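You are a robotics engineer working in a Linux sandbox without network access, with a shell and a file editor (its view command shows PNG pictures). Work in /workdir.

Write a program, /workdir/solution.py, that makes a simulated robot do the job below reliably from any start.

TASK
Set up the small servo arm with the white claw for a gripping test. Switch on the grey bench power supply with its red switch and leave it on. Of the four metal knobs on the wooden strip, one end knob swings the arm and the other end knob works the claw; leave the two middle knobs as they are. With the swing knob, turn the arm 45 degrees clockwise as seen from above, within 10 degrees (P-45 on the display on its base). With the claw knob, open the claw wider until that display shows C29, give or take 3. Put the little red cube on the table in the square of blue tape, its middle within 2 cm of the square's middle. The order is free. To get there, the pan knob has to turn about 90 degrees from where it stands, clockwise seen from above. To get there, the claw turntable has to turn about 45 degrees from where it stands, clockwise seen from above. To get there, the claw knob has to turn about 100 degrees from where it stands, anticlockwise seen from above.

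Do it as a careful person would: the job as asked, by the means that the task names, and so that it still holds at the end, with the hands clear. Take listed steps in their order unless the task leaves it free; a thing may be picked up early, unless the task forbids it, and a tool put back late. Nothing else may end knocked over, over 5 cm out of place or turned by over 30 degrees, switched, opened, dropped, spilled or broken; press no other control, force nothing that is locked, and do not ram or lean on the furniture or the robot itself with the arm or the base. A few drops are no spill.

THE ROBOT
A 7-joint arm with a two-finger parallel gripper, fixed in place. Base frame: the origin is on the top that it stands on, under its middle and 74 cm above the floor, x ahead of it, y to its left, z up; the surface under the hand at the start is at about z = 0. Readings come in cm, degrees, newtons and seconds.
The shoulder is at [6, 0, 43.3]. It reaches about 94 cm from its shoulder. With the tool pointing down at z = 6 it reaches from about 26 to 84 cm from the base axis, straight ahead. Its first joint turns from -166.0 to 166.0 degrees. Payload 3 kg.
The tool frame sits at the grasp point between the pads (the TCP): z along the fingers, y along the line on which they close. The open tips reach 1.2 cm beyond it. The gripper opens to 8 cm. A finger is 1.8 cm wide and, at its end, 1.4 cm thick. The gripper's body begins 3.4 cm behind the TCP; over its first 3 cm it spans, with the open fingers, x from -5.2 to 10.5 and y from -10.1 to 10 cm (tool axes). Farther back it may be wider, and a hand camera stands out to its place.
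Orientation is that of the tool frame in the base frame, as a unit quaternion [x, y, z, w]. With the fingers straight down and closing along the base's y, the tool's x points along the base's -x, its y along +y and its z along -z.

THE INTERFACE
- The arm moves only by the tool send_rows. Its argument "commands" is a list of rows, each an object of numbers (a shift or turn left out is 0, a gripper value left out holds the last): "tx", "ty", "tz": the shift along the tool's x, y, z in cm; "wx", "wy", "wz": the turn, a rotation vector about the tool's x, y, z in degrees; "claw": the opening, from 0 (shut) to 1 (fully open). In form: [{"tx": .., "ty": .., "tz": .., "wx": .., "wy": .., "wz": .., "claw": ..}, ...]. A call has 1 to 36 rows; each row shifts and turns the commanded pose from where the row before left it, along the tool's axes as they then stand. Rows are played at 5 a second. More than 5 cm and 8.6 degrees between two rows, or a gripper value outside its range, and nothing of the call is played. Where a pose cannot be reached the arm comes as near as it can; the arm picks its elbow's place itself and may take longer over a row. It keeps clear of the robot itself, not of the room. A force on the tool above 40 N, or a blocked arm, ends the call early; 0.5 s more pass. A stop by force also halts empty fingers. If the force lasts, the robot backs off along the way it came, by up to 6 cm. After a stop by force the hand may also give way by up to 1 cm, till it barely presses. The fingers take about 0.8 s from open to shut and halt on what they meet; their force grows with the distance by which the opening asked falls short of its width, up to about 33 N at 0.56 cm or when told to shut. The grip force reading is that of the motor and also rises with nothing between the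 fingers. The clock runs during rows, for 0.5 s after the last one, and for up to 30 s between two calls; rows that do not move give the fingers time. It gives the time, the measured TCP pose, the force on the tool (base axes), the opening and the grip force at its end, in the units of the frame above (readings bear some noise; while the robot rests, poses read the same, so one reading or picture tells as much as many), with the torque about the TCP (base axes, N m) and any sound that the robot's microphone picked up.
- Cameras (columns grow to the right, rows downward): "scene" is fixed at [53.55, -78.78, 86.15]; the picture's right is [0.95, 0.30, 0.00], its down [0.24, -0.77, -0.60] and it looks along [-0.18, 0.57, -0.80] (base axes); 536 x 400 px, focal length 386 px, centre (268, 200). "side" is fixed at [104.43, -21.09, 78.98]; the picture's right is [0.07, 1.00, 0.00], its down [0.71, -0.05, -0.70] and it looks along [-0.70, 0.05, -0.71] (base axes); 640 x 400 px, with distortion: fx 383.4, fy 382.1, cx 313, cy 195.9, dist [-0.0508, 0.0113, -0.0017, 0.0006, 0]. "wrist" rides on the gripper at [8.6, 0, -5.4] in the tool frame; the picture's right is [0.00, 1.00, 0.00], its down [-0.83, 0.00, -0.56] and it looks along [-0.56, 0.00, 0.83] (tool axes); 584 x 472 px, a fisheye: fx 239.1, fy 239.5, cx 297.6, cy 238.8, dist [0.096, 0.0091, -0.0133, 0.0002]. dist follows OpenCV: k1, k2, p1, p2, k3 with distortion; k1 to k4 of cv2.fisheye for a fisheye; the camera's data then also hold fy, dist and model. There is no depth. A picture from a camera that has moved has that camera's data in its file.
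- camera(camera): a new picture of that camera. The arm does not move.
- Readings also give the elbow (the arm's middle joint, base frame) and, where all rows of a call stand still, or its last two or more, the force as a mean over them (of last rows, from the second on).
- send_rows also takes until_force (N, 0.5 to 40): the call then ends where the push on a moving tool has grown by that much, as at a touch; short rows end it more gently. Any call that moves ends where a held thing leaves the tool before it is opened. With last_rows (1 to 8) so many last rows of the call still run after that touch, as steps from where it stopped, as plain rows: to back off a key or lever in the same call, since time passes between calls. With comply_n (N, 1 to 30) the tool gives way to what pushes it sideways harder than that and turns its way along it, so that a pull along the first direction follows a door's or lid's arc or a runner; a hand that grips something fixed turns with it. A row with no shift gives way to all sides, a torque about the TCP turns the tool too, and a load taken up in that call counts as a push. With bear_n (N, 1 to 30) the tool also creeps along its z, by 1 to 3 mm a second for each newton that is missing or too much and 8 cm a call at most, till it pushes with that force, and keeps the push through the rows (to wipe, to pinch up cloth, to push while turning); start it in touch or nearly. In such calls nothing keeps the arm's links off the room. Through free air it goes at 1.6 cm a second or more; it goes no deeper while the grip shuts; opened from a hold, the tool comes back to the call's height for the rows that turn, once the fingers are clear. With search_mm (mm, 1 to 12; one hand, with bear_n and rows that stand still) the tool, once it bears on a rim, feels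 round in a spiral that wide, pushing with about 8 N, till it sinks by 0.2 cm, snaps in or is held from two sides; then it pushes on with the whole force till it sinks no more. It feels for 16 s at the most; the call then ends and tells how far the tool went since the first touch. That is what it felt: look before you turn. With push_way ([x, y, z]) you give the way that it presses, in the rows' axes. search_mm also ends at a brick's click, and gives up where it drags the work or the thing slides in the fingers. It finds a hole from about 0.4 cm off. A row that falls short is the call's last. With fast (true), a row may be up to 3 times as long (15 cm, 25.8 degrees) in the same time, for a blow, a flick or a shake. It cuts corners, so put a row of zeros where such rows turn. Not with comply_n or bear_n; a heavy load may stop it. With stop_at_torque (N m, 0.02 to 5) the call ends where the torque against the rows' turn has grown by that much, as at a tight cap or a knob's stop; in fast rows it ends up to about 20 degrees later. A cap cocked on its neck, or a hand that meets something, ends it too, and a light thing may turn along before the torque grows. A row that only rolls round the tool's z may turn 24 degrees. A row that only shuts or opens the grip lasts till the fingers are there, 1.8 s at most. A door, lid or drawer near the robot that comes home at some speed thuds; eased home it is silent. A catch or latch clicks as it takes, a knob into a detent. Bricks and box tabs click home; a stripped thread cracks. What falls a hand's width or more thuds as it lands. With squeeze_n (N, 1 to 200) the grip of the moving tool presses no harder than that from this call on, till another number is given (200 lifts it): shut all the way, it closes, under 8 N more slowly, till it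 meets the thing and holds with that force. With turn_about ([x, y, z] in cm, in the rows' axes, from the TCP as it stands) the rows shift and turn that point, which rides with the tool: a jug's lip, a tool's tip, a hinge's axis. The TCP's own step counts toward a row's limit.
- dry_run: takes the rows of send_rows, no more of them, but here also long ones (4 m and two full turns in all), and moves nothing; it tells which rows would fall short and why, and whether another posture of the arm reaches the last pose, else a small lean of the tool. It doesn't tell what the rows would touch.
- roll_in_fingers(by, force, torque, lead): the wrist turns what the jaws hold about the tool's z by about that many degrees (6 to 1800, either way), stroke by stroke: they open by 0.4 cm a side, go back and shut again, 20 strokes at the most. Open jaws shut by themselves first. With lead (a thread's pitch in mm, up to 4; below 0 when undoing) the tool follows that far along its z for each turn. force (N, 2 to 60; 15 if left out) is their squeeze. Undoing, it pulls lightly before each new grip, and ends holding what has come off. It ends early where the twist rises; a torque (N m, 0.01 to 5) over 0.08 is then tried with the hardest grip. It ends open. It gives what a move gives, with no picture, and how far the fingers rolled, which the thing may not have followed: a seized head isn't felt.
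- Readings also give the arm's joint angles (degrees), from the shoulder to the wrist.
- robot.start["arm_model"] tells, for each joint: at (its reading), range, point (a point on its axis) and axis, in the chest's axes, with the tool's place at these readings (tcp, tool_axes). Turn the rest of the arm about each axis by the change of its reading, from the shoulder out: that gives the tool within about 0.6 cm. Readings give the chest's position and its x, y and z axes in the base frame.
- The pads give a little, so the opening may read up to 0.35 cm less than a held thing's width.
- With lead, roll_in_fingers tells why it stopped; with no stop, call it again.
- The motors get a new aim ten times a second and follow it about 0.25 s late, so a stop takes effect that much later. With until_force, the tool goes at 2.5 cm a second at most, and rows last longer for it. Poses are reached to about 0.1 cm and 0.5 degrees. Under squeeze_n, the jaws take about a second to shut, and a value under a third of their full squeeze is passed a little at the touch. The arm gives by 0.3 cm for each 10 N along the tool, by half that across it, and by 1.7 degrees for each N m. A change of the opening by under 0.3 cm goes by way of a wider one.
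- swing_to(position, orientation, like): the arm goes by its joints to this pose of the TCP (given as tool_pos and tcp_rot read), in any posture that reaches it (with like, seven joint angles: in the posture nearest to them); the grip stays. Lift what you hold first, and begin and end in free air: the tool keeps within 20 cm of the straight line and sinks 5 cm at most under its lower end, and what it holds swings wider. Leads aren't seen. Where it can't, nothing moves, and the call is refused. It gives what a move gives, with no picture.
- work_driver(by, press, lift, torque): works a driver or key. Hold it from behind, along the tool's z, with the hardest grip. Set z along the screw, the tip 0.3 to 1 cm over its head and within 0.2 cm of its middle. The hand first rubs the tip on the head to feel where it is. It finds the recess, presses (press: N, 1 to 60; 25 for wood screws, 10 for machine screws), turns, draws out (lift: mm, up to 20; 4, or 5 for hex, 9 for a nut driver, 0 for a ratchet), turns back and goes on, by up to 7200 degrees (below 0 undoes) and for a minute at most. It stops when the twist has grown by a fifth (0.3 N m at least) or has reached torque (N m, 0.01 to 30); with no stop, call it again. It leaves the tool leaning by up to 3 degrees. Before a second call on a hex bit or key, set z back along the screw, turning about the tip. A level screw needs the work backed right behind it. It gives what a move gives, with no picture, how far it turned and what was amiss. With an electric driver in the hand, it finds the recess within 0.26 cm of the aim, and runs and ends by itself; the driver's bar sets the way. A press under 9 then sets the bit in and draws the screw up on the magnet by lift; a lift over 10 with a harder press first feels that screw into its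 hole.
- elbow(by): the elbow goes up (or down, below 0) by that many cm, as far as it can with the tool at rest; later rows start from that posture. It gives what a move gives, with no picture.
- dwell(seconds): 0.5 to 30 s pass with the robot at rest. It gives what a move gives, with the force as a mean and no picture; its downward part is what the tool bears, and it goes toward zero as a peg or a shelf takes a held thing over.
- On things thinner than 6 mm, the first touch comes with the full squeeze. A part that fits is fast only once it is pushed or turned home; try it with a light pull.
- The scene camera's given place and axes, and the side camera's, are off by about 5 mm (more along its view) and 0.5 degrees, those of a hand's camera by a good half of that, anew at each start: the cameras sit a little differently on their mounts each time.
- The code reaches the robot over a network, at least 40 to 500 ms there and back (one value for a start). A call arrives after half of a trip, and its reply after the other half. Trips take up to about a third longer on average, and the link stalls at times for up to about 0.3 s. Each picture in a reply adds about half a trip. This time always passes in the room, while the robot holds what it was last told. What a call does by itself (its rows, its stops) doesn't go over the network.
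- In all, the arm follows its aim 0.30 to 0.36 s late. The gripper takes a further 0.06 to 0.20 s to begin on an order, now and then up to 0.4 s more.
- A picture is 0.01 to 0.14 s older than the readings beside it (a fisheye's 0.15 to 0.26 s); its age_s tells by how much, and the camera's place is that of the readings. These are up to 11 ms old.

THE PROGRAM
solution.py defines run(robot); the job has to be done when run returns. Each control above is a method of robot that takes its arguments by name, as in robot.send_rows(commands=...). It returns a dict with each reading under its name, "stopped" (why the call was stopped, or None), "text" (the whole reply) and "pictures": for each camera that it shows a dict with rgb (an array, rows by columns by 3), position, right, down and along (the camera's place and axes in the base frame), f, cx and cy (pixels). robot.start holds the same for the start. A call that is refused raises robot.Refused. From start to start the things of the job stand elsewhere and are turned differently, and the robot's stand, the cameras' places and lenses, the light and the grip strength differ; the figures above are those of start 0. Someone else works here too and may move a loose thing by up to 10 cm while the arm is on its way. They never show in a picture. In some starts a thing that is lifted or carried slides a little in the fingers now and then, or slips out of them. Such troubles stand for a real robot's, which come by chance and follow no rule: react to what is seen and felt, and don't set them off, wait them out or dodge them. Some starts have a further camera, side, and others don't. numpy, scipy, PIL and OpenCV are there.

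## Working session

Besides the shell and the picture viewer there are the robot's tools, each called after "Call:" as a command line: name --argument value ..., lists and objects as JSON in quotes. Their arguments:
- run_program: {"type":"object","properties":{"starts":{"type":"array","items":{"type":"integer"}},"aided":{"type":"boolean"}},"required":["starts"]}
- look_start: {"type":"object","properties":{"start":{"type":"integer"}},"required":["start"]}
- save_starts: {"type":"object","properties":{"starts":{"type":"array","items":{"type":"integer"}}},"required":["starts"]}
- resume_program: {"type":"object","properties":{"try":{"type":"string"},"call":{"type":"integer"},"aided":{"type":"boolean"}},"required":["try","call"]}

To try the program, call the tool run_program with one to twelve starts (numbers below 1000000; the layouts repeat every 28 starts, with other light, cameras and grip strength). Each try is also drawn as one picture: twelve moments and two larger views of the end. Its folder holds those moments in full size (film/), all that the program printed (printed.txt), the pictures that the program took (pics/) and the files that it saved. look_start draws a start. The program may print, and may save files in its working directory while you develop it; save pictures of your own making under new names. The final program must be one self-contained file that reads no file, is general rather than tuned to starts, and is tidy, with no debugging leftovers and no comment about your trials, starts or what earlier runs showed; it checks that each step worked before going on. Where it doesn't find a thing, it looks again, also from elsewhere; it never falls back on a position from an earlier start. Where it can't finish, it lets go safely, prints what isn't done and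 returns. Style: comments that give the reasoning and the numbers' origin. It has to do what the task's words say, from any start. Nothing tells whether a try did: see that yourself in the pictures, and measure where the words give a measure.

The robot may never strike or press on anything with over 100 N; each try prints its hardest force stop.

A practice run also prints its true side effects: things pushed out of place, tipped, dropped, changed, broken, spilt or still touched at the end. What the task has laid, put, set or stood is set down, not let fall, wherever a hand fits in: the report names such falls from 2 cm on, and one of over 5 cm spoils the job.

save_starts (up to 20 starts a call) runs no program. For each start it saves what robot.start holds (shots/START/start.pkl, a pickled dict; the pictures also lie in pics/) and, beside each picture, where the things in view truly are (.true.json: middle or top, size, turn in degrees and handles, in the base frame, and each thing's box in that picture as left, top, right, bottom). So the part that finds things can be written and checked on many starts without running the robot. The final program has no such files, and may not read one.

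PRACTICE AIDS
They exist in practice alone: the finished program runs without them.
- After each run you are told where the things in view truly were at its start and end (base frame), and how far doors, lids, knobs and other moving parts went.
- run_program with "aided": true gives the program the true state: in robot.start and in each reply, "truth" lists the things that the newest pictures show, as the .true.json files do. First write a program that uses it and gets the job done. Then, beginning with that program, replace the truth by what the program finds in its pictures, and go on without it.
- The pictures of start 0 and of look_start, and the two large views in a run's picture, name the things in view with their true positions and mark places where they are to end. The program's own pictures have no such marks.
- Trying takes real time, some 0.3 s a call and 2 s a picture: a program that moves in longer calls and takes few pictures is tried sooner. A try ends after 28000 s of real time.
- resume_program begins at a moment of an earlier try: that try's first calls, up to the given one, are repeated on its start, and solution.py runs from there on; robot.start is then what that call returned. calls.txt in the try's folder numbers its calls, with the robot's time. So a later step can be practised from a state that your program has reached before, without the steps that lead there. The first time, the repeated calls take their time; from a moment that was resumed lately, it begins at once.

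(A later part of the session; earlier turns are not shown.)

Call:
run_program --starts '[11,23]' --aided true

```text
start 11: the program ran to its end; ended at 559 s after 301 calls; force stops 0; side effects: none; picture: runs/008_start11/film.png
truly, at the start (base frame, cm): power switch middle [76.8, 1.2, 8.1], turned to -12.0 degrees (shut -12.0, open 12.0); claw turntable middle [46.5, -30.9, 7.5], turned to -0.0 degrees (shut -75.0, open 75.0); test cube middle [60.2, -36.0, 0.8], turned 118.0 degrees; taped square top [61.8, -30.5, 0.0], turned 0.0 degrees; flux remover bottle middle [57.4, 12.8, 58.2], turned 10.0 degrees; white test lead middle [48.9, -12.1, 2.2]; green test lead middle [46.0, -16.9, 2.3]; parts jar middle [74.0, 11.0, 50.5], turned 0.0 degrees; banana plug middle [76.0, 7.0, 9.1], turned 0.0 degrees; jar lid middle [74.0, 11.0, 53.7], turned 0.0 degrees; servo lead rig plug middle [41.3, -28.4, 2.2], turned 0.0 degrees; claw boom middle [51.2, -31.4, 8.6], turned to -0.0 degrees (shut -25.0, open 50.0); claw thumb middle [60.4, -28.5, 8.8], turned to 17.5 degrees (shut 0.0, open 35.0); banana plug middle [80.8, 7.0, 9.1], turned 0.0 degrees
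truly, at the end (base frame, cm): power switch middle [76.8, 1.2, 8.1], turned to 12.0 degrees (shut -12.0, open 12.0); claw turntable middle [46.3, -30.8, 7.5], turned to -41.6 degrees (shut -75.0, open 75.0); test cube middle [62.1, -30.7, 0.8], turned 135.0 degrees; taped square top [61.8, -30.5, 0.0], turned 0.0 degrees; claw boom middle [49.4, -34.3, 8.6], turned to -0.1 degrees (shut -25.0, open 50.0); servo claw rig middle [46.5, -30.5, 2.5], turned 0.0 degrees; servo lead rig plug middle [41.3, -28.4, 2.2], turned 0.0 degrees; claw wrist middle [53.6, -37.6, 7.5], turned to 0.0 degrees (shut -75.0, open 75.0); claw finger middle [54.9, -41.5, 8.8], turned to 28.9 degrees (shut 0.0, open 35.0); claw thumb middle [58.4, -37.6, 8.8], turned to 28.9 degrees (shut 0.0, open 35.0); servo lead middle [19.8, -25.7, 2.0]; green test lead middle [46.0, -16.9, 2.3]; knob board middle [11.2, -37.9, 2.0], turned 39.0 degrees; crocodile clip middle [11.2, -29.2, 5.3], turned -51.0 degrees; white test lead middle [48.9, -12.1, 2.2]; tilt wire middle [7.0, -30.2, 6.1]
truly, parts that move: power switch turns from -12 (shut) to 12 (open) degrees: -12 at the start, -12 to 12 on the way, 12 at the end; claw turntable turns from -75 (shut) to 75 (open) degrees: -0 at the start, -42.4 to 61.7 on the way, -41.6 at the end; claw boom turns from -25 (shut) to 50 (open) degrees: -0 at the start, -0.1 to -0 on the way, -0.1 at the end; claw thumb turns from 0 (shut) to 35 (open) degrees: 17.5 at the start, 17.5 to 28.9 on the way, 28.9 at the end; claw wrist turns from -75 (shut) to 75 (open) degrees: 0 at the start, 0 to 0 on the way, 0 at the end; claw finger turns from 0 (shut) to 35 (open) degrees: 17.5 at the start, 17.5 to 28.9 on the way, 28.9 at the end; voltage dial turns from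 0 (shut) to 270 (open) degrees: 112.5 at the start, 112.5 to 112.5 on the way, 112.5 at the end; claw knob turns from -150 (shut) to 150 (open) degrees: 0 at the start, -0.9 to 108.2 on the way, 108.2 at the end
ue [-75.  24.   4. 129.  21.  35. -21.] dq 2.1 [ 24.27 -48.13  17.08]
   swing True [-66.  33.   7. 116.  31.  49.  41.] dq 1.6 [ 39.47 -43.55  16.01]
rig's display: at [ 46.5 -34.7  -0.8], match 1.47
   swing True [-66.  32.   8. 116.  31.  49.  42.] dq 1.8 [ 39.36 -43.48  16.01]
     feel [ 0.06 -0.13 -0.02] [-65.  49.   7. 109.  34.  40.  36.] [11.46] 
display: {'P': 9, 'T': 0, 'R': 0, 'C': 29} [('P9T0R0C29', 0.9535120310300633, np.float64(0.1091191288809622), array([ 46.42, -34.77, 360.25]), 0.8292926635106498)]
     feel [ 0.04 -0.02 -0.12] [-64.  33.   5. 116.  33.  49.  41.] [11.46] 
   swing True [-57.  22.  -7. 128.  27.  37.  74.] dq 1.0 [ 31.05 -45.71  18.52]
   swing True [-54.  22. -13. 137.  27.  30.  83.] dq 0.4 [ 24.37 -43.82  15.71]
   swing True [-50.  15. -25. 153.  26.  15. 101.] dq 0.8 [ 12.56 -40.35  16.04]
     feel [-0.08 -0.    0.  ] [-55.  21. -18. 150.  34.  12.  94.] [11.46] 
knob strip: at [ 11.9 -39.7  39.8], match 0.89
     feel [ 0.05  0.01 -0.16] [-49.  16. -26. 152.  27.  15. 100.] [11.46] 
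   swing True [-34.  23. -44. 147.  46.  22.  -2.] dq 0.7 [  8.24 -42.76  15.96]
     feel [-0.11  0.05  0.  ] [-43.  30. -34. 144.  56.  19. -10.] [11.46] 
     feel [ 0.08 -0.02  0.  ] [-53.  39. -22. 137.  68.  15. -20.] [11.46] 
     feel [-0.01 -0.03  0.11] [-52.  39. -23. 137.  68.  15. -20.] [11.46] 
     feel [ 0.02  0.08 -0.02] [-53.  39. -22. 137.  68.  15. -20.] [11.46] 
     feel [ 0.03 -0.12 -0.02] [-53.  39. -23. 137.  67.  16. -19.] [11.46] 
     feel [-0.   -0.    0.08] [-53.  39. -22. 137.  68.  15. -20.] [11.46] 
     feel [-0.    0.02 -0.07] [-56.  42. -19. 135.  72.  13. -24.] [11.46] 
     feel [-0.    0.02 -0.08] [-55.  43. -20. 135.  71.  14. -22.] [11.46] 
     feel [-0.    0.04  0.04] [-56.  42. -19. 135.  72.  14. -24.] [11.46] 
     feel [-0.27 -0.08 -0.21] [-28.  28. -51. 145.  55.  26.  97.] [11.46] 
   swing True [-34.  30. -39. 132.  51.  37.  63.] dq 0.5 [ 18.62 -47.39  15.26]
   swing True [-38.  32. -33. 124.  46.  46.  56.] dq 1.0 [ 25.17 -48.56  16.1 ]
   swing True [-44.  34. -16. 115.  46.  56.  33.] dq 0.7 [ 39.23 -43.46  16.  ]
rig's display: at [ 46.3 -34.8  -0.8], match 1.37
   swing True [-44.  34. -16. 115.  45.  56.  33.] dq 1.3 [ 39.21 -43.48  15.96]
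     feel [-0.02 -0.    0.07] [-47.  50. -12. 107.  53.  50.  25.] [11.46] 
display: {'P': -42, 'T': 0, 'R': 0, 'C': 29} [('P-42T0R0C29', 0.9036519670335394, np.float64(0.07917107043975558), array([ 46.44, -34.75,   0.  ]), 0.8101566714149612)]

start 23: the program ran to its end; ended at 318 s after 169 calls; force stops 0; side effects: none; picture: runs/008_start23/film.png
truly, at the start (base frame, cm): power switch middle [71.8, 1.2, 8.1], turned to -12.0 degrees (shut -12.0, open 12.0); claw turntable middle [41.5, -30.9, 7.5], turned to -0.0 degrees (shut -75.0, open 75.0); test cube middle [75.9, -36.5, 0.8], turned -51.0 degrees; taped square top [56.8, -30.5, 0.0], turned 0.0 degrees; white test lead middle [43.9, -12.1, 2.2]; green test lead middle [41.0, -16.9, 2.3]; claw boom middle [46.2, -31.4, 8.6], turned to -0.0 degrees (shut -25.0, open 50.0); claw thumb middle [55.4, -28.5, 8.8], turned to 17.5 degrees (shut 0.0, open 35.0); servo lead rig plug middle [36.3, -28.4, 2.2], turned 0.0 degrees; claw wrist middle [51.5, -31.1, 7.5], turned to 0.0 degrees (shut -75.0, open 75.0); banana plug middle [71.0, 7.0, 9.1], turned 0.0 degrees; claw finger middle [55.4, -32.5, 8.8], turned to 17.5 degrees (shut 0.0, open 35.0); flux remover bottle middle [52.4, 12.8, 58.2], turned 10.0 degrees; servo claw rig middle [41.5, -30.5, 2.5], turned 0.0 degrees; banana plug middle [75.8, 7.0, 9.1], turned 0.0 degrees; parts jar middle [69.0, 11.0, 50.5], turned 0.0 degrees
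truly, at the end (base frame, cm): power switch middle [71.8, 1.2, 8.1], turned to 12.0 degrees (shut -12.0, open 12.0); pan knob middle [3.0, -42.7, 2.9], turned to -91.1 degrees (shut -150.0, open 150.0); claw turntable middle [41.2, -30.8, 7.5], turned to -44.3 degrees (shut -75.0, open 75.0); claw knob middle [10.5, -36.9, 2.9], turned to 93.2 degrees (shut -150.0, open 150.0); test cube middle [57.0, -30.3, 0.8], turned -119.0 degrees; taped square top [56.8, -30.5, 0.0], turned 0.0 degrees; claw thumb middle [53.1, -38.1, 8.8], turned to 28.8 degrees (shut 0.0, open 35.0); claw wrist middle [48.2, -37.9, 7.5], turned to 0.0 degrees (shut -75.0, open 75.0); claw boom middle [44.2, -34.4, 8.6], turned to -0.0 degrees (shut -25.0, open 50.0); claw finger middle [49.4, -41.9, 8.8], turned to 28.8 degrees (shut 0.0, open 35.0); servo claw rig middle [41.5, -30.5, 2.5], turned 0.0 degrees; small bolt middle [74.3, -23.3, 0.7], turned 160.0 degrees; servo lead rig plug middle [36.3, -28.4, 2.2], turned 0.0 degrees; small bolt middle [74.9, -21.9, 0.7], turned -160.0 degrees; green test lead middle [41.0, -16.9, 2.3]; small bolt middle [74.6, -20.7, 0.7], turned 24.0 degrees
truly, parts that move: power switch turns from -12 (shut) to 12 (open) degrees: -12 at the start, -12 to 12 on the way, 12 at the end; claw turntable turns from -75 (shut) to 75 (open) degrees: -0 at the start, -44.3 to -0 on the way, -44.3 at the end; claw boom turns from -25 (shut) to 50 (open) degrees: -0 at the start, -0 to -0 on the way, -0 at the end; claw thumb turns from 0 (shut) to 35 (open) degrees: 17.5 at the start, 17.5 to 28.8 on the way, 28.8 at the end; claw wrist turns from -75 (shut) to 75 (open) degrees: 0 at the start, 0 to 0 on the way, 0 at the end; claw finger turns from 0 (shut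) to 35 (open) degrees: 17.5 at the start, 17.5 to 28.8 on the way, 28.8 at the end; voltage dial turns from 0 (shut) to 270 (open) degrees: 112.5 at the start, 112.5 to 112.5 on the way, 112.5 at the end; pan knob turns from -150 (shut) to 150 (open) degrees: 0 at the start, -91.1 to 0.2 on the way, -91.1 at the end
', 0.9057083697851045, np.float64(0.08724766544910534), array([ 41.49, -34.8 ,  -0.25]), 0.8129822777698343)]
     feel [-0.01 -0.12  0.1 ] [-50.  30. -14. 120.  43.  54.  30.] [11.92] 
   swing True [-26.  31.  -6. 120.   6.  29.  24.] dq 1.1 [ 55.35 -30.35  15.97]
taped square: at [ 56.8 -30.6  90.5], match 1.00
   swing True [-31.  51.   6.  84.  -6.  47.  31.] dq 1.3 [ 70.21 -30.87  15.14]
   swing True [-37.  71.  19.  48. -20.  64.  39.] dq 2.3 [ 76.15 -36.73  15.94]
red cube: at [ 76.1 -36.7  37. ], match 0.71
   swing True [-38.  62.  18.  66. -27.  47.  39.] dq 3.8 [ 76.08 -36.78  16.  ]
     feel [-0.   -0.12  0.05] [-35.  71.  13.  59. -23.  43.  37.] [8.45] 
hover Stance(position=array([ 76.06, -36.75,   9.  ]), facing=np.float64(127.0), lean=-10, dislike=np.float64(20.0)) [(0.8235471217000753, array([ 76.12, -36.81,  37.88]))]
     feel [0.07 0.14 0.04] [-33.  80.  11.  50. -22.  42.  37.] [7.75] 
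     feel [-0.03  0.02 -0.01] [-33.  80.  11.  50. -22.  42.  37.] [7.81] 
     feel [-0.11 -0.01  0.  ] [-33.  85.  12.  44. -21.  44.  35.] [8.18] 
held [ 75.99 -36.84   1.53] 1.59
carry Stance(position=array([ 56.8 , -30.58,   1.54]), facing=np.float64(420.5), lean=-10, dislike=np.float64(31.020910678884164)) [[ 76.1 -36.8   5.  127.  -10. ]
 [ 66.5 -33.7   5.   60.5 -10. ]
 [ 66.5 -33.7   5.   60.5 -10. ]
 [ 56.8 -30.6   5.   60.5 -10. ]]
     feel [ 0.05  0.01 -0.03] [-35.  78.  14.  52. -25.  44.  37.] [8.27] 
     feel [-0.04  0.06 -0.01] [-26.  60.  -2.  84. -14.  37. 104.] [6.04] 
     feel [0.03 0.07 0.12] [-23.  48.  -7. 111. -13.  23. 104.] [9.06] 
     feel [-0.11 -0.04 -0.09] [-23.  52.  -7. 109. -13.  20. 104.] [7.43] 
     feel [ 0.08 -0.05 -0.11] [-24.  52.  -6. 108. -12.  21. 104.] [7.57] 
     feel [-0.    0.05  0.07] [-21.  52.  -9. 109. -10.  20. 103.] [6.85] 
     feel [-0.    0.03  0.01] [-22.  52.  -8. 109. -10.  21. 102.] [7.06] 
     feel [ 0.08 -0.03  0.61] [-22.  54.  -8. 108. -10.  20. 102.] [6.44] stopped in row 7: the force on the tool changed by as much as was asked; the commanded pose now lies on the row's line, as far along as the tool got
down [ 56.87 -30.58   1.51] 1.59 stopped in row 7: the force on the tool changed by as much as was asked; the commanded pose now lies on the row's line, as far along as the tool got
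     feel [-0.09 -0.07 -0.02] [-20.  33. -10. 117.  -9.  31.  99.] [11.92] 
   swing True [-23.  33.  -8. 117.   8.  31.  83.] dq 0.8 [ 56.8  -30.64  15.98]
red cube: at [ 56.9 -30.6  61.2], match 0.78
```

```bash
cd /workdir; head -16 runs/008_start11/printed.txt | cut -c1-170; grep -v '^   ' runs/008_start11/printed.txt | sed 's/np.float64//g; s/array//g' | cut -c1-150 | grep -v "^rig's\|^knob"
```

```text
   swing True [-13. -13.  -7. 165.  -2.  41. -37.] dq 0.9 [34.56 -9.93 23.75]
   swing True [-23.  11.   1. 134.  -0.  39. -42.] dq 0.5 [ 52.12 -18.44  24.27]
   swing True [-32.  35.   9. 104.   1.  38. -48.] dq 0.5 [ 66.78 -26.25  20.86]
   swing True [-30.  45.  19.  93.   2.  45. -97.] dq 0.3 [ 73.47 -12.8   17.96]
power supply: at [76.8  1.3  0.2], match 0.98
   swing True [-43.  66.  50.  83. -35.  54. -81.] dq 2.2 [76.82 -3.75 15.97]
   swing True [-41.  75.  55.  81. -48.  53. -73.] dq 1.7 [76.93  2.43 11.22]
     feel [0.05 0.01 0.48] [-40.  76.  53.  80. -46.  52. -74.] [6.07] stopped in row 9: the force on the tool changed by as much as was asked; the commanded pose now lie
     feel [-0.05  0.   -0.1 ] [-40.  74.  53.  81. -46.  52. -73.] [4.92] 
   swing True [-46.  69.  55.  82. -42.  56. -79.] dq 0.8 [76.83 -3.71 15.95]
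   swing True [-44.  52.  37.  91. -19.  47. -85.] dq 0.7 [ 73.9  -12.72  17.98]
mount [-0.45  0.08  0.35] 0.9196815703418836
   swing True [-53.  44.  28.  99.  -2.  48. -35.] dq 1.2 [ 64.5  -26.47  17.14]
   swing True [-60.  39.  19. 108.  13.  48.   4.] dq 1.6 [ 53.08 -35.93  16.08]
   swing True [-68.  33.  10. 116.  30.  49.  43.] dq 0.7 [ 39.67 -43.53  16.04]
rig's display: at [ 46.5 -34.7  -1. ], match 1.47
power supply: at [76.8  1.3  0.2], match 0.98
mount [-0.45  0.08  0.35] 0.9196815703418836
display: {'P': 0, 'T': 0, 'R': 0, 'C': 18} [('P0T0R0C18', 0.9604484944683827, (0.08308904818612906), ([ 46.45, -34.77,   0.25]), 0.8303493381721195)]
display: {'P': 0, 'T': 0, 'R': 0, 'C': 27} [('P0T0R0C27', 0.9493007510260745, (0.14875684090232966), ([ 46.45, -34.75,   0.  ]), 0.8253799563628176)]
display: {'P': 0, 'T': 0, 'R': 0, 'C': 29} [('P0T0R0C29', 0.9526887527979228, (0.09337202430055236), ([ 46.45, -34.76, 360.  ]), 0.8271244828118217)]
display: {'P': -42, 'T': 0, 'R': 0, 'C': 29} [('P-42T0R0C29', 0.9081451270180942, (0.0905315589033755), ([ 46.45, -34.74,   0.  ]), 0.8181725268856405
taped square: at [ 61.9 -30.6  -0.5], match 1.00
red cube: at [ 60.3 -36.2  28.1], match 0.75
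display: {'P': 9, 'T': 0, 'R': 0, 'C': 29} [('P9T0R0C29', 0.9540576959523693, (0.10161862804019883), ([ 46.45, -34.77, 360.25]), 0.8275279661779069)]
display: {'P': 51, 'T': 0, 'R': 0, 'C': 29} [('P51T0R0C29', 0.9493158779441927, (0.10625182787413745), ([ 46.42, -34.77,   0.  ]), 0.8393384361877356)
red cube: at [ 60.4 -36.2  28.8], match 0.69
hover Stance(position=([ 60.35, -36.24,   9.  ]), facing=(298.75), lean=0, dislike=(0.0)) [(0.9405446900328609, ([ 60.12, -35.8 ,  27.62]))]
held [ 60.03 -35.84   1.53] 1.57
carry Stance(position=([ 61.85, -30.57,   1.4 ]), facing=(314.5), lean=0, dislike=(13.949387737435224)) [[ 60.1 -35.8   4.9 298.8   0. ]
 [ 61.  -33.2   4.9 306.6   0. ]
 [ 61.  -33.2   4.9 306.6   0. ]
 [ 61.9 -30.6   4.9 314.5   0. ]]
down [ 61.91 -30.55   1.54] 1.57 stopped in row 6: the force on the tool changed by as much as was asked; the commanded pose now lies on the row's lin
red cube: at [ 62.  -30.6  40.9], match 0.84
display: {'P': 9, 'T': 0, 'R': 0, 'C': 29} [('P9T0R0C29', 0.9535120310300633, (0.1091191288809622), ([ 46.42, -34.77, 360.25]), 0.8292926635106498)]
display: {'P': -42, 'T': 0, 'R': 0, 'C': 29} [('P-42T0R0C29', 0.9036519670335394, (0.07917107043975558), ([ 46.44, -34.75,   0.  ]), 0.810156671414961
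```

View /workdir/runs/008_start11/film.png

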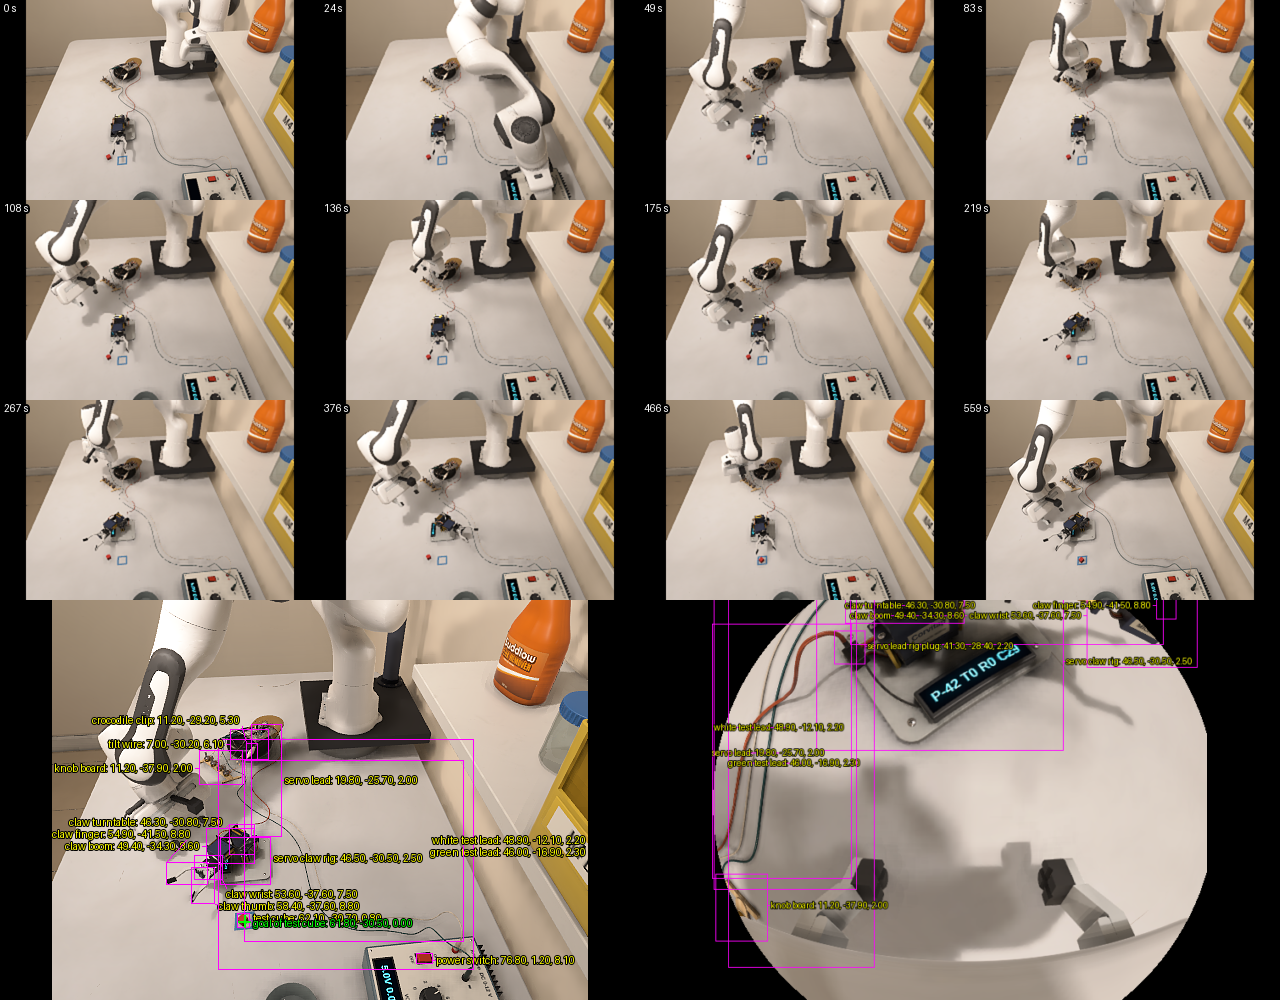

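```bash
cd /workdir && ls && wc -l src/* && cat mk.sh && cat src/a_head.py src/b_view.py
```

```text
__pycache__
dev1.py
dev2.py
ek.py
explib.py
geo.py
kin.py
lib.py
mk.sh
mont.py
pics
runs
shots
solution.py
src
start0
t1.py
t10.py
t11.py
t12.py
t13.py
t14.py
t15.py
t16.py
t17.py
t2.py
t3.py
t4.py
t5.py
t6.py
t7.py
t8.py
t9.py
tab.py
v
  123 src/a_head.py
  117 src/b_view.py
  110 src/c_things.py
   90 src/c_x_display.py
  254 src/d_arm.py
  420 src/f_job.py
 1114 total
#!/bin/sh
# assemble solution.py; optional argument: a dev tail
cd /workdir
cat $(ls src/[a-f]_*.py) $1 > solution.py
python3 -m py_compile solution.py
"""Set up the servo arm with the white claw for a gripping test.

The supply is switched on first, because the rig only follows its knobs, and only shows its
angles, under power. The end knobs are then turned until the rig's display shows the wanted
values, and the cube is put into the taped square once the claw no longer hangs over it.

Every thing is found by laying a small model of its shape and colours over the pictures: roughly
from afar, then exactly from close by with the hand camera. Units are cm, degrees and newtons.
A "pose" is (x, y, heading) on the table. Sizes were measured on the things themselves.
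"""
import itertools
import re
from collections import namedtuple

import cv2
import numpy as np
from scipy.ndimage import map_coordinates, maximum_filter
from scipy.spatial.transform import Rotation

# The task's figures. It allows 10 degrees, 3 counts and 2 cm; about a third of that is accepted.
WANTED = {"P": -45, "C": 29}
CLOSE_ENOUGH = {"P": 3, "C": 1}
CUBE_CLOSE_ENOUGH = 0.6
# Degrees of knob, anticlockwise from above, per count: 90 for P 0 to -45, 100 for C 17.5 to 29.
KNOB_PER_COUNT = {"P": 2.0, "C": 8.7}


class Unfinished(Exception):
    """A step that could not be done."""


class NoWay(Unfinished):
    """None of the stances asked for can be reached."""


# ---------------------------------------------------------------------------------- geometry

def placed(poses, points):
    """Points given in a thing's own frame, in the base frame, for one pose or many."""
    poses = np.asarray(poses, float)
    points = np.asarray(points, float)
    if points.ndim > 1:
        poses = poses[..., None, :]
    cos, sin = np.cos(np.radians(poses[..., 2])), np.sin(np.radians(poses[..., 2]))
    x, y, z = np.moveaxis(points, -1, 0)
    return np.stack([poses[..., 0] + cos * x - sin * y,
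                     poses[..., 1] + sin * x + cos * y, z + 0 * cos], -1)


def own_frame(pose, points):
    """Base frame points in the frame of a thing at this pose."""
    return placed((0, 0, -pose[2]), np.asarray(points, float) - (pose[0], pose[1], 0))


def grid(*axes):
    """All combinations of the given values, one to a row."""
    return np.stack(np.meshgrid(*axes, indexing="ij"), -1).reshape(-1, len(axes)).astype(float)


def outline(left, right, front, back, z, count=7):
    """Points along the four sides of a level rectangle."""
    xs, ys = (np.linspace(a, b, count + 2)[1:-1] for a, b in ((left, right), (front, back)))
    return np.vstack([grid(xs, [front, back], [z]), grid([left, right], ys, [z])])


def circle(x, y, z, radius, count=12):
    turn = np.linspace(0, 2 * np.pi, count, endpoint=False)
    return np.c_[x + radius * np.cos(turn), y + radius * np.sin(turn), np.full(count, z)]


def wrapped(angle, period=360):
    return (angle + period / 2) % period - period / 2


def apart(a, b):
    """Distance on the table between two points or poses."""
    return float(np.hypot(a[0] - b[0], a[1] - b[1]))


def bearing(start, end):
    return float(np.degrees(np.arctan2(end[1] - start[1], end[0] - start[0])))


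def hand_turned(facing, lean=0.0):
    """Fingers down, the camera's side toward the heading `facing`; lean raises that side."""
    angles = np.stack(np.broadcast_arrays(facing, lean), -1) + (-180, 180)
    return Rotation.from_euler("ZY", angles, degrees=True)


Box = namedtuple("Box", "pose low high")


def gap(boxes, points):
    """Distance from each point to the nearest of the boxes, below zero inside one."""
    gaps = [np.full(np.shape(points)[:-1], 100.0)]
    for box in boxes:
        inside = own_frame(box.pose, points)
        over = np.maximum(np.subtract(box.low, inside), inside - box.high)
        gaps.append(np.linalg.norm(np.maximum(over, 0), axis=-1) + np.minimum(over.max(-1), 0))
    return np.min(gaps, axis=0)


def in_sight(eye, boxes, points):
    """Whether the line from the eye to each point is free of the boxes (under 14 cm high)."""
    way = eye - points
    steps = np.arange(0.5, 14, 0.7)[:, None, None] / way[:, 2:]
    return gap(boxes, points + steps * way).min(0) > 0


def climb(score, start, steps, rounds=5):
    """The best value of three parameters, by ever finer grids; score rates many at once."""
    best, offsets = np.array(start, float), grid(*[range(-2, 3)] * 3)
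    for fineness in 0.5 ** np.arange(rounds):
        # A grid is moved on while its best point lies on its border.
        for _ in range(4):
            scores = score(best + offsets * steps * fineness)
            # The tiny pull to the middle keeps a flat top from making the answer wander.
            index = np.argmax(scores - 1e-7 * np.abs(offsets).sum(1))
            best = best + offsets[index] * steps * fineness
            if np.abs(offsets[index]).max() < 2:
                break
    return best, float(scores[index])


# ---------------------------------------------------------------------------------- pictures

# The hand camera's place and axes (right, down, along) in the tool frame, from the robot's data.
CAMERA_PLACE = np.array([8.62, 0.0, -5.48])
CAMERA_AXES = np.array([[0, 1, 0], [-0.827, 0, -0.5625], [-0.5625, 0, 0.827]]).T


def ramp(values, zero, one):
    return np.clip((values - zero) / (one - zero), 0, 1)


def colour_maps(rgb):
    """How much each pixel looks like each material, from 0 to 1.

    Colours are log ratios to the bare table, which is the commonest bright neutral colour in any
    picture; that takes out exposure and colour cast. On this scale (red over green, green over
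    blue) the red plastic is (1.0, 0.1), the wood (0.13, 0.24), the wall (0.05, 0.1), the tape
    (-0.33, -0.25) and the displays' light (-0.5, -0.05). Shadows are no darker than -0.6.
    """
    pixels = rgb.reshape(-1, 3)[::7].astype(float)
    peak = pixels.max(1)
    bright = pixels[(peak >= np.percentile(peak, 45)) & (peak < 253)]
    if len(bright) < 100:
        bright = pixels
    spread = np.ptp(bright, axis=1) / (bright.max(1) + 1)
    table = np.median(bright[spread <= np.percentile(spread, 60)], axis=0)
    smooth = cv2.GaussianBlur(rgb.astype(np.float32), (0, 0), 0.7)
    red, light, blue = np.moveaxis(np.log((smooth + 10) / (table + 10)), -1, 0)
    warm, yellow = red - light, light - blue
    return {
        "light": light,
        "green": rgb[..., 1] / table[1],
        "dark": ramp(light, -0.6, -1.3),
        "red": ramp(warm - yellow, 0.2, 0.55),
        "wood": ramp(yellow, 0.08, 0.2) * ramp(warm, 0.45, 0.3) * ramp(light, -0.95, -0.65),
        "tape": ramp(-warm, 0.05, 0.25) * ramp(-yellow, 0.08, 0.18) * ramp(light, -1.3, -1.0),
        "glow": ramp(-warm, 0.05, 0.3) * ramp(yellow, -0.25, -0.15) * ramp(light, -1.4, -0.6),
        "clutter": ramp(light, -0.55, -0.8),
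    }


class View:
    """One picture with its camera. mount_error is the hand camera's, in the tool frame."""

    def __init__(self, picture, mount_error=None):
        self.picture = picture
        self.eye = np.array(picture["position"], float)
        self.axes = np.array([picture[name] for name in ("right", "down", "along")], float).T
        self.maps = colour_maps(picture["rgb"])
        self.on_hand = mount_error is not None
        self.tool_axes = self.axes @ CAMERA_AXES.T
        if self.on_hand:
            self.eye += self.tool_axes @ mount_error

    def project(self, points):
        """Column and row of each point, and whether the picture covers it."""
        camera = self.picture
        x, y, z = np.moveaxis((points - self.eye) @ self.axes, -1, 0)
        k = np.r_[camera.get("dist", []), np.zeros(5)]
        off_axis = np.arctan2(np.hypot(x, y), z)
        if camera.get("model") == "fisheye":
            bent = off_axis * np.polyval([k[3], k[2], k[1], k[0], 1], off_axis ** 2)
            scale = bent / np.maximum(np.hypot(x, y), 1e-9)
            u, v = x * scale, y * scale
        else:
            x, y = x / np.maximum(z, 1), y / np.maximum(z, 1)
            r2 = np.minimum(x * x + y * y, 4)
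            scale = np.polyval([k[4], k[1], k[0], 1], r2)
            u = x * scale + 2 * k[2] * x * y + k[3] * (r2 + 2 * x * x)
            v = y * scale + 2 * k[3] * x * y + k[2] * (r2 + 2 * y * y)
        column = camera["cx"] + camera["f"] * u
        row = camera["cy"] + camera.get("fy", camera["f"]) * v
        rows, columns = camera["rgb"].shape[:2]
        # The fisheye's image circle ends 62 degrees off its axis.
        covered = ((off_axis < np.radians(60)) & (column > 0) & (column < columns - 1)
                   & (row > 0) & (row < rows - 1))
        if self.on_hand:
            # The gripper's body hides all that lies over 68 degrees from the fingers' way.
            ray = (points - self.eye) @ self.tool_axes
            covered &= -ray[..., 0] < 2.5 * ray[..., 2]
        return column, row, covered

    def sample(self, name, points):
        """A colour map's values at these points (0 where not covered), and which are covered."""
        column, row, covered = self.project(points)
        values = np.zeros(covered.shape)
        values[covered] = map_coordinates(self.maps[name], [row[covered], column[covered]], order=1)
        return values, covered


def find_mount_error(picture, opening):
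    """How far the hand camera really sits from its given place, and how well that fits (to 1).

    It is off by up to 6 mm, as much as a knob is thick. The dark pads are in every picture at
    known places, so the camera is shifted until their four outer edges fall into place.
    """
    view = View(picture, np.zeros(3))
    inside, outside = [], []
    back = opening / 2 + 0.86
    for side, u in itertools.product((1, -1), np.linspace(0.15, 0.85, 6)):
        for point, outward in (((0.89, back + 0.02 - 0.5 * u, 0.78), (0, 0, 0.1)),
                               ((0.89, back - 0.02 + 0.04 * u, 1.38 * u - 0.6), (0, 0.07, 0)),
                               ((0.89 - 1.86 * u, back - 0.02, -0.6), (0, 0.07, 0)),
                               ((-0.97, back - 0.02 - 0.5 * u, -0.6), (-0.14, 0, 0))):
            inside.append(np.subtract(point, outward) * (1, side, 1))
            outside.append(np.add(point, outward) * (1, side, 1))

    def contrast(errors):
        dark, light = (view.sample("light", view.eye + (np.array(points) - CAMERA_PLACE
                                                        - errors[:, None]) @ view.tool_axes.T)[0]
                       for points in (inside, outside))
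        return np.tanh((light - dark) / 0.6).mean(1)

    errors = grid(*[np.arange(-1, 1.01, 0.1)] * 3)
    return climb(contrast, errors[np.argmax(contrast(errors))], 0.04, rounds=3)
```

```bash
cd /workdir && cat src/c_things.py src/c_x_display.py
```

```text
# ---------------------------------------------------------------------------------- the things

class Thing:
    """A thing's look, as groups of points in its own frame: (colour map, weight, points).

    The weights are such that a perfect match scores 1 and bare table 0. The search starts from
    blobs of the `mark` colour, about `size` wide at `height`, which may be any of the `anchors`.
    A match is worth a close look from `enough` on, and is believed there from `sure` on.
    """

    def __init__(self, name, mark, size, height, groups, enough, sure, period=360, anchors=(0,)):
        self.name, self.mark, self.size, self.height = name, mark, size, height
        self.groups = [(colour, weight, np.vstack(points)) for colour, weight, *points in groups]
        self.enough, self.sure, self.period, self.anchors = enough, sure, period, anchors

    def score(self, view, poses):
        total, in_view = 0.0, True
        for colour, weight, points in self.groups:
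            values, covered = view.sample(colour, placed(poses, points))
            total = total + weight * values.sum(-1) / np.maximum(covered.sum(-1), 1)
            in_view = in_view & (covered.mean(-1) > 0.35)
        return np.where(in_view, total, -1)

    def fit(self, view, pose):
        """The best pose near the given one, and its score."""
        turn = 4 if self.period == 360 else 10
        return climb(lambda poses: self.score(view, poses), pose, (0.3, 0.3, turn))

    def search(self, view, middle, radius):
        """All matches within `radius` of `middle` as (score, pose), the best first."""
        step = 0.4
        across = np.arange(-radius - 5, radius + 5, step)
        ground = grid(middle[0] + across, middle[1] + across, [self.height])
        marks = view.sample(self.mark, ground)[0].reshape(len(across), -1).astype(np.float32)
        blur = self.size / step / 2.5
        blobs = cv2.GaussianBlur(marks, (0, 0), blur) - cv2.GaussianBlur(marks, (0, 0), 2.5 * blur)
        peaks = np.flatnonzero((blobs == maximum_filter(blobs, 5)) & (blobs > 0.03))
        starts = []
        for x, y, _ in ground[peaks[np.argsort(-blobs.flat[peaks])][:60]]:
            heading, anchor = grid(np.arange(0, self.period, 6), self.anchors).T
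            poses = np.c_[x - anchor * np.cos(np.radians(heading)),
                          y - anchor * np.sin(np.radians(heading)), heading]
            scores = self.score(view, poses)
            starts.append((scores.max(), poses[np.argmax(scores)]))
        matches = []
        for _, pose in sorted(starts, key=lambda start: -start[0])[:6]:
            # Long things look much the same from their other end, so both ways round are fitted.
            ways = [pose, pose + (0, 0, 180)] if self.period == 360 else [pose]
            pose, score = max((self.fit(view, way) for way in ways), key=lambda fit: fit[1])
            if score >= self.enough and apart(pose, middle) < radius:
                matches.append((score, pose))
        return sorted(matches, key=lambda match: -match[0])


# The supply: origin in the rocker's middle, y toward its ON end and the back of the bench. The
# panel is 7.8 high, with the black display in front and the voltage dial to the right.
PANEL = 7.8
SUPPLY_DISPLAY = grid(np.linspace(0.2, 8.2, 41), np.linspace(-7.4, -6.2, 7), [PANEL])
SUPPLY = Thing("power supply", "red", 1.8, 8.3, [
    ("red", 0.3, grid([-0.5, 0, 0.5], [-0.5, 0, 0.5], [8.4])),
    ("red", -0.6, circle(0, 0, PANEL, 2.6)),
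    ("dark", 0.5, outline(-0.75, 9.1, -8.45, -5.2, PANEL)),
    ("dark", 0.2, circle(6.7, -0.7, PANEL, 1.4)),
    ("dark", -0.5, outline(-1.15, 9.5, -8.85, -4.8, PANEL)),
    ("dark", -0.5, grid([-2, 2, 3], [-3.8, -2, 0, 2], [PANEL]), grid([10.3], [-7, -5], [PANEL])),
], enough=0.55, sure=0.6)

# The rig's lit display: origin in its middle, x along the text. The arm's axis is behind it.
DISPLAY_TOP = 1.8
RIG_AXIS = np.array([0, 4.3, 0])
DISPLAY = Thing("rig's display", "glow", 3.0, DISPLAY_TOP, [
    ("glow", 1.0, grid(np.linspace(-2.9, 2.9, 25), [-0.2, 0, 0.2], [DISPLAY_TOP])),
    ("dark", 0.5, outline(-3.45, 3.45, -0.68, 0.68, DISPLAY_TOP)),
    ("dark", 0.15, grid([-1.5, 0, 1.5], [3.5, 4.5], [3])),
    ("glow", -1.5, outline(-3.45, 3.45, -0.68, 0.68, DISPLAY_TOP)),
    ("dark", -0.5, grid(np.linspace(-4, 4, 5), [-3, -4.5], [0]), grid([-5, 5], [-1], [0.3])),
], enough=0.6, sure=0.8, anchors=np.arange(-2.8, 2.9, 0.4))

# The strip: origin between the middle knobs, y toward the solder tags and their wires. It is
# 1.84 wide and 0.7 high, on two cross sticks; the knobs' bodies are 1.7 wide and 1.8 high.
KNOBS_ALONG = np.array([-4.8, -1.6, 1.6, 4.8])
BETWEEN_KNOBS = (np.array([-3.2, 0, 3.2])[:, None] + [-0.4, 0, 0.4]).ravel()
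STRIP = Thing("knob strip", "wood", 1.6, 0.7, [
    ("wood", 0.75, grid(BETWEEN_KNOBS, [-0.75, 0, 0.75], [0.7])),
    ("wood", 0.25, [(-6.3, 0, 0.7), (-6.05, -1.4, 0.55), (6.1, -1.4, 0.55), (5.85, -2.1, 0.55),
                    (7.1, 1.6, 0.55), (7.3, 2.3, 0.55)]),
    ("wood", -0.6, *[circle(x, 0, z, 0.72, 8) for x in KNOBS_ALONG for z in (1.1, 1.7)]),
    ("wood", -0.4, grid(np.linspace(-4.8, 4.8, 13), [-1.15], [0.6]),
     grid(BETWEEN_KNOBS, [1.15], [0.7]), [(-6.9, 0, 0.7), (7.4, -0.5, 0.55)]),
    ("wood", -0.6, grid(np.linspace(-4, 4, 5), [-2, -3], [0]), grid([-8, 8.5], [-1.5, 0], [0])),
    ("dark", 0.1, grid(KNOBS_ALONG, [1.05], [1.5])),
], enough=0.3, sure=0.7, anchors=(-3.2, 0, 3.2))

# The tape runs from 1.4 to 1.95 off the square's middle.
SQUARE = Thing("taped square", "tape", 3.8, 0.0, [
    ("tape", 1.0, outline(-1.58, 1.58, -1.58, 1.58, 0), outline(-1.78, 1.78, -1.78, 1.78, 0)),
    ("tape", -0.7, outline(-1.15, 1.15, -1.15, 1.15, 0)),
    ("tape", -0.7, outline(-2.25, 2.25, -2.25, 2.25, 0)),
], enough=0.35, sure=0.6, period=90)

# The cube is 1.6 wide. Points just inside its edges are red from wherever it is seen; the ring
# round it tells it from the red lead and the pliers' handles.
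CUBE_EDGES = grid(*[[-0.72, -0.36, 0, 0.36, 0.72]] * 3)
CUBE_EDGES = CUBE_EDGES[(np.abs(CUBE_EDGES) > 0.7).sum(1) >= 2] + (0, 0, 0.8)
CUBE = Thing("red cube", "red", 1.8, 0.8, [
    ("red", 1.0, CUBE_EDGES),
    ("red", -3.0, circle(0, 0, 0.8, 2.9, 36)),
], enough=0.25, sure=0.4, period=90)


# ---------------------------------------------------------------------------------- the display

# The display's bold sans-serif type in hundredths of its size: each sign's width and its strokes,
# as x, y pairs along their middle lines. The line is always scaled to the same length.
TYPE = {
    "0": (55.6, [28, 64, 17, 60, 12, 48, 11, 34, 12, 21, 17, 9, 28, 5, 39, 9, 44, 21, 45, 34, 44, 48,
                 39, 60, 28, 64]),
    "1": (55.6, [12, 53, 30, 63, 30, 5], [12, 5, 48, 5]),
    "2": (55.6, [11, 53, 17, 62, 28, 64, 39, 61, 44, 51, 39, 40, 17, 21, 10, 6, 47, 6]),
    "3": (55.6, [10, 54, 17, 62, 28, 64, 38, 61, 43, 51, 37, 40, 24, 36, 38, 32, 45, 21, 40, 9, 28, 5,
                 16, 8, 9, 16]),
    "4": (55.6, [39, 6, 39, 63, 35, 63, 7, 20, 50, 19]),
    "5": (55.6, [44, 63, 14, 63, 12, 35, 30, 41, 41, 36, 46, 24, 41, 10, 28, 5, 16, 8, 10, 15]),
    "6": (55.6, [43, 56, 38, 62, 29, 64, 18, 60, 12, 48, 11, 32, 14, 14, 21, 7, 29, 5, 40, 9, 45, 22,
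                 41, 35, 30, 40, 19, 37, 12, 28]),
    "7": (55.6, [9, 63, 46, 63, 44, 56, 31, 36, 24, 18, 22, 6]),
    "8": (55.6, [28, 36, 15, 41, 12, 51, 17, 62, 28, 64, 39, 62, 44, 51, 41, 41, 28, 36, 14, 31, 10, 20,
                 15, 8, 28, 5, 41, 8, 46, 20, 42, 31, 28, 36]),
    "9": (55.6, [12, 13, 17, 7, 26, 5, 38, 9, 44, 21, 45, 37, 42, 55, 35, 62, 27, 64, 16, 60, 10, 47,
                 15, 34, 26, 29, 37, 32, 44, 41]),
    "-": (33.3, [9, 26, 24, 26]),
    "P": (66.7, [14, 6, 14, 63, 42, 63, 53, 58, 56, 47, 52, 35, 42, 30, 14, 30]),
    "T": (61.1, [7, 63, 54, 63], [30, 63, 30, 6]),
    "R": (72.2, [14, 6, 14, 63, 46, 63, 57, 58, 60, 48, 56, 37, 46, 32, 14, 32], [45, 31, 61, 6]),
    "C": (72.2, [62, 52, 54, 61, 39, 64, 22, 59, 13, 47, 11, 34, 14, 20, 23, 9, 39, 5, 54, 9, 63, 19]),
    " ": (27.8,),
}
STROKE, LINE_LENGTH = 12, 6.09
DIGITS = "0123456789"


def standardised(values):
    """With mean 0 and length 1, so that products of two are correlations."""
    values = values - values.mean(-1, keepdims=True)
    return values / (np.linalg.norm(values, axis=-1, keepdims=True) + 1e-9)


def drawn(sign):
    """Points over a sign's cell, and its brightness there, blurred as the camera blurs it."""
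    width, *strokes = TYPE[sign]
    border, canvas = 30, np.zeros((130, 130), np.uint8)
    cv2.polylines(canvas, [np.reshape(stroke, (-1, 2)) + border for stroke in strokes],
                  False, 255, STROKE)
    canvas = cv2.GaussianBlur(canvas.astype(np.float32), (0, 0), 4)
    points = grid(range(3, int(width), 5), range(-8, 80, 5))
    columns, rows = (points + border).astype(int).T
    return points, standardised(canvas[rows, columns])


SIGNS = {sign: drawn(sign) for sign in TYPE if sign != " "}


def match_line(view, poses, pattern):
    """How well a line such as "P-## T# R# C##" fits at each pose, and the best pose's text.

    Also gives the lead of the least certain digit over its runner-up.
    """
    edges = np.cumsum([0] + [TYPE[sign.replace("#", "0")][0] for sign in pattern])
    cells = []
    for sign, left in zip(pattern, edges):
        if sign != " ":
            choices = DIGITS if sign == "#" else sign
            # The line is centred in the display, and the signs are 69 high.
            flat = (SIGNS[choices[0]][0] + (left - edges[-1] / 2, -34.5)) * LINE_LENGTH / edges[-1]
            seen, _ = view.sample("green", placed(poses, np.c_[flat, np.full(len(flat), DISPLAY_TOP)]))
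            cells.append((choices, standardised(seen) @ np.array([SIGNS[c][1] for c in choices]).T))
    scores = np.mean([fits.max(1) for _, fits in cells], axis=0)
    best = np.argmax(scores)
    text = "".join(choices[np.argmax(fits[best])] for choices, fits in cells)
    lead = min(np.diff(np.sort(fits[best]))[-1] for choices, fits in cells if choices == DIGITS)
    return scores, text, lead


def read_display(view, display):
    """The displayed values by their letters, or None where they can't be told for sure."""
    numbers = ("#", "##", "-#", "-##")
    patterns = [f"P{p} T{t} R{r} C{c}" for p, t, r, c in
                itertools.product(numbers, numbers, numbers, numbers[:2])]
    near = display + placed((0, 0, display[2]), grid([-0.12, 0, 0.12], [-0.1, 0, 0.1], [0]))
    patterns.sort(key=lambda pattern: -match_line(view, near, pattern)[0].max())
    fits = [(climb(lambda poses: match_line(view, poses, pattern)[0], display, (0.08, 0.08, 1), 3),
             pattern) for pattern in patterns[:3]]
    (pose, score), pattern = max(fits, key=lambda fit: fit[0][1])
    _, text, lead = match_line(view, pose[None], pattern)
    DEBUG.append((text, score, lead, pose, sorted(f[0][1] for f in fits)[1]))
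    if score < 0.75 or lead < 0.02:
        return None
    return {letter: int(number) for letter, number in re.findall(r"([PTRC])(-?\d+)", text)}
DEBUG = []
```

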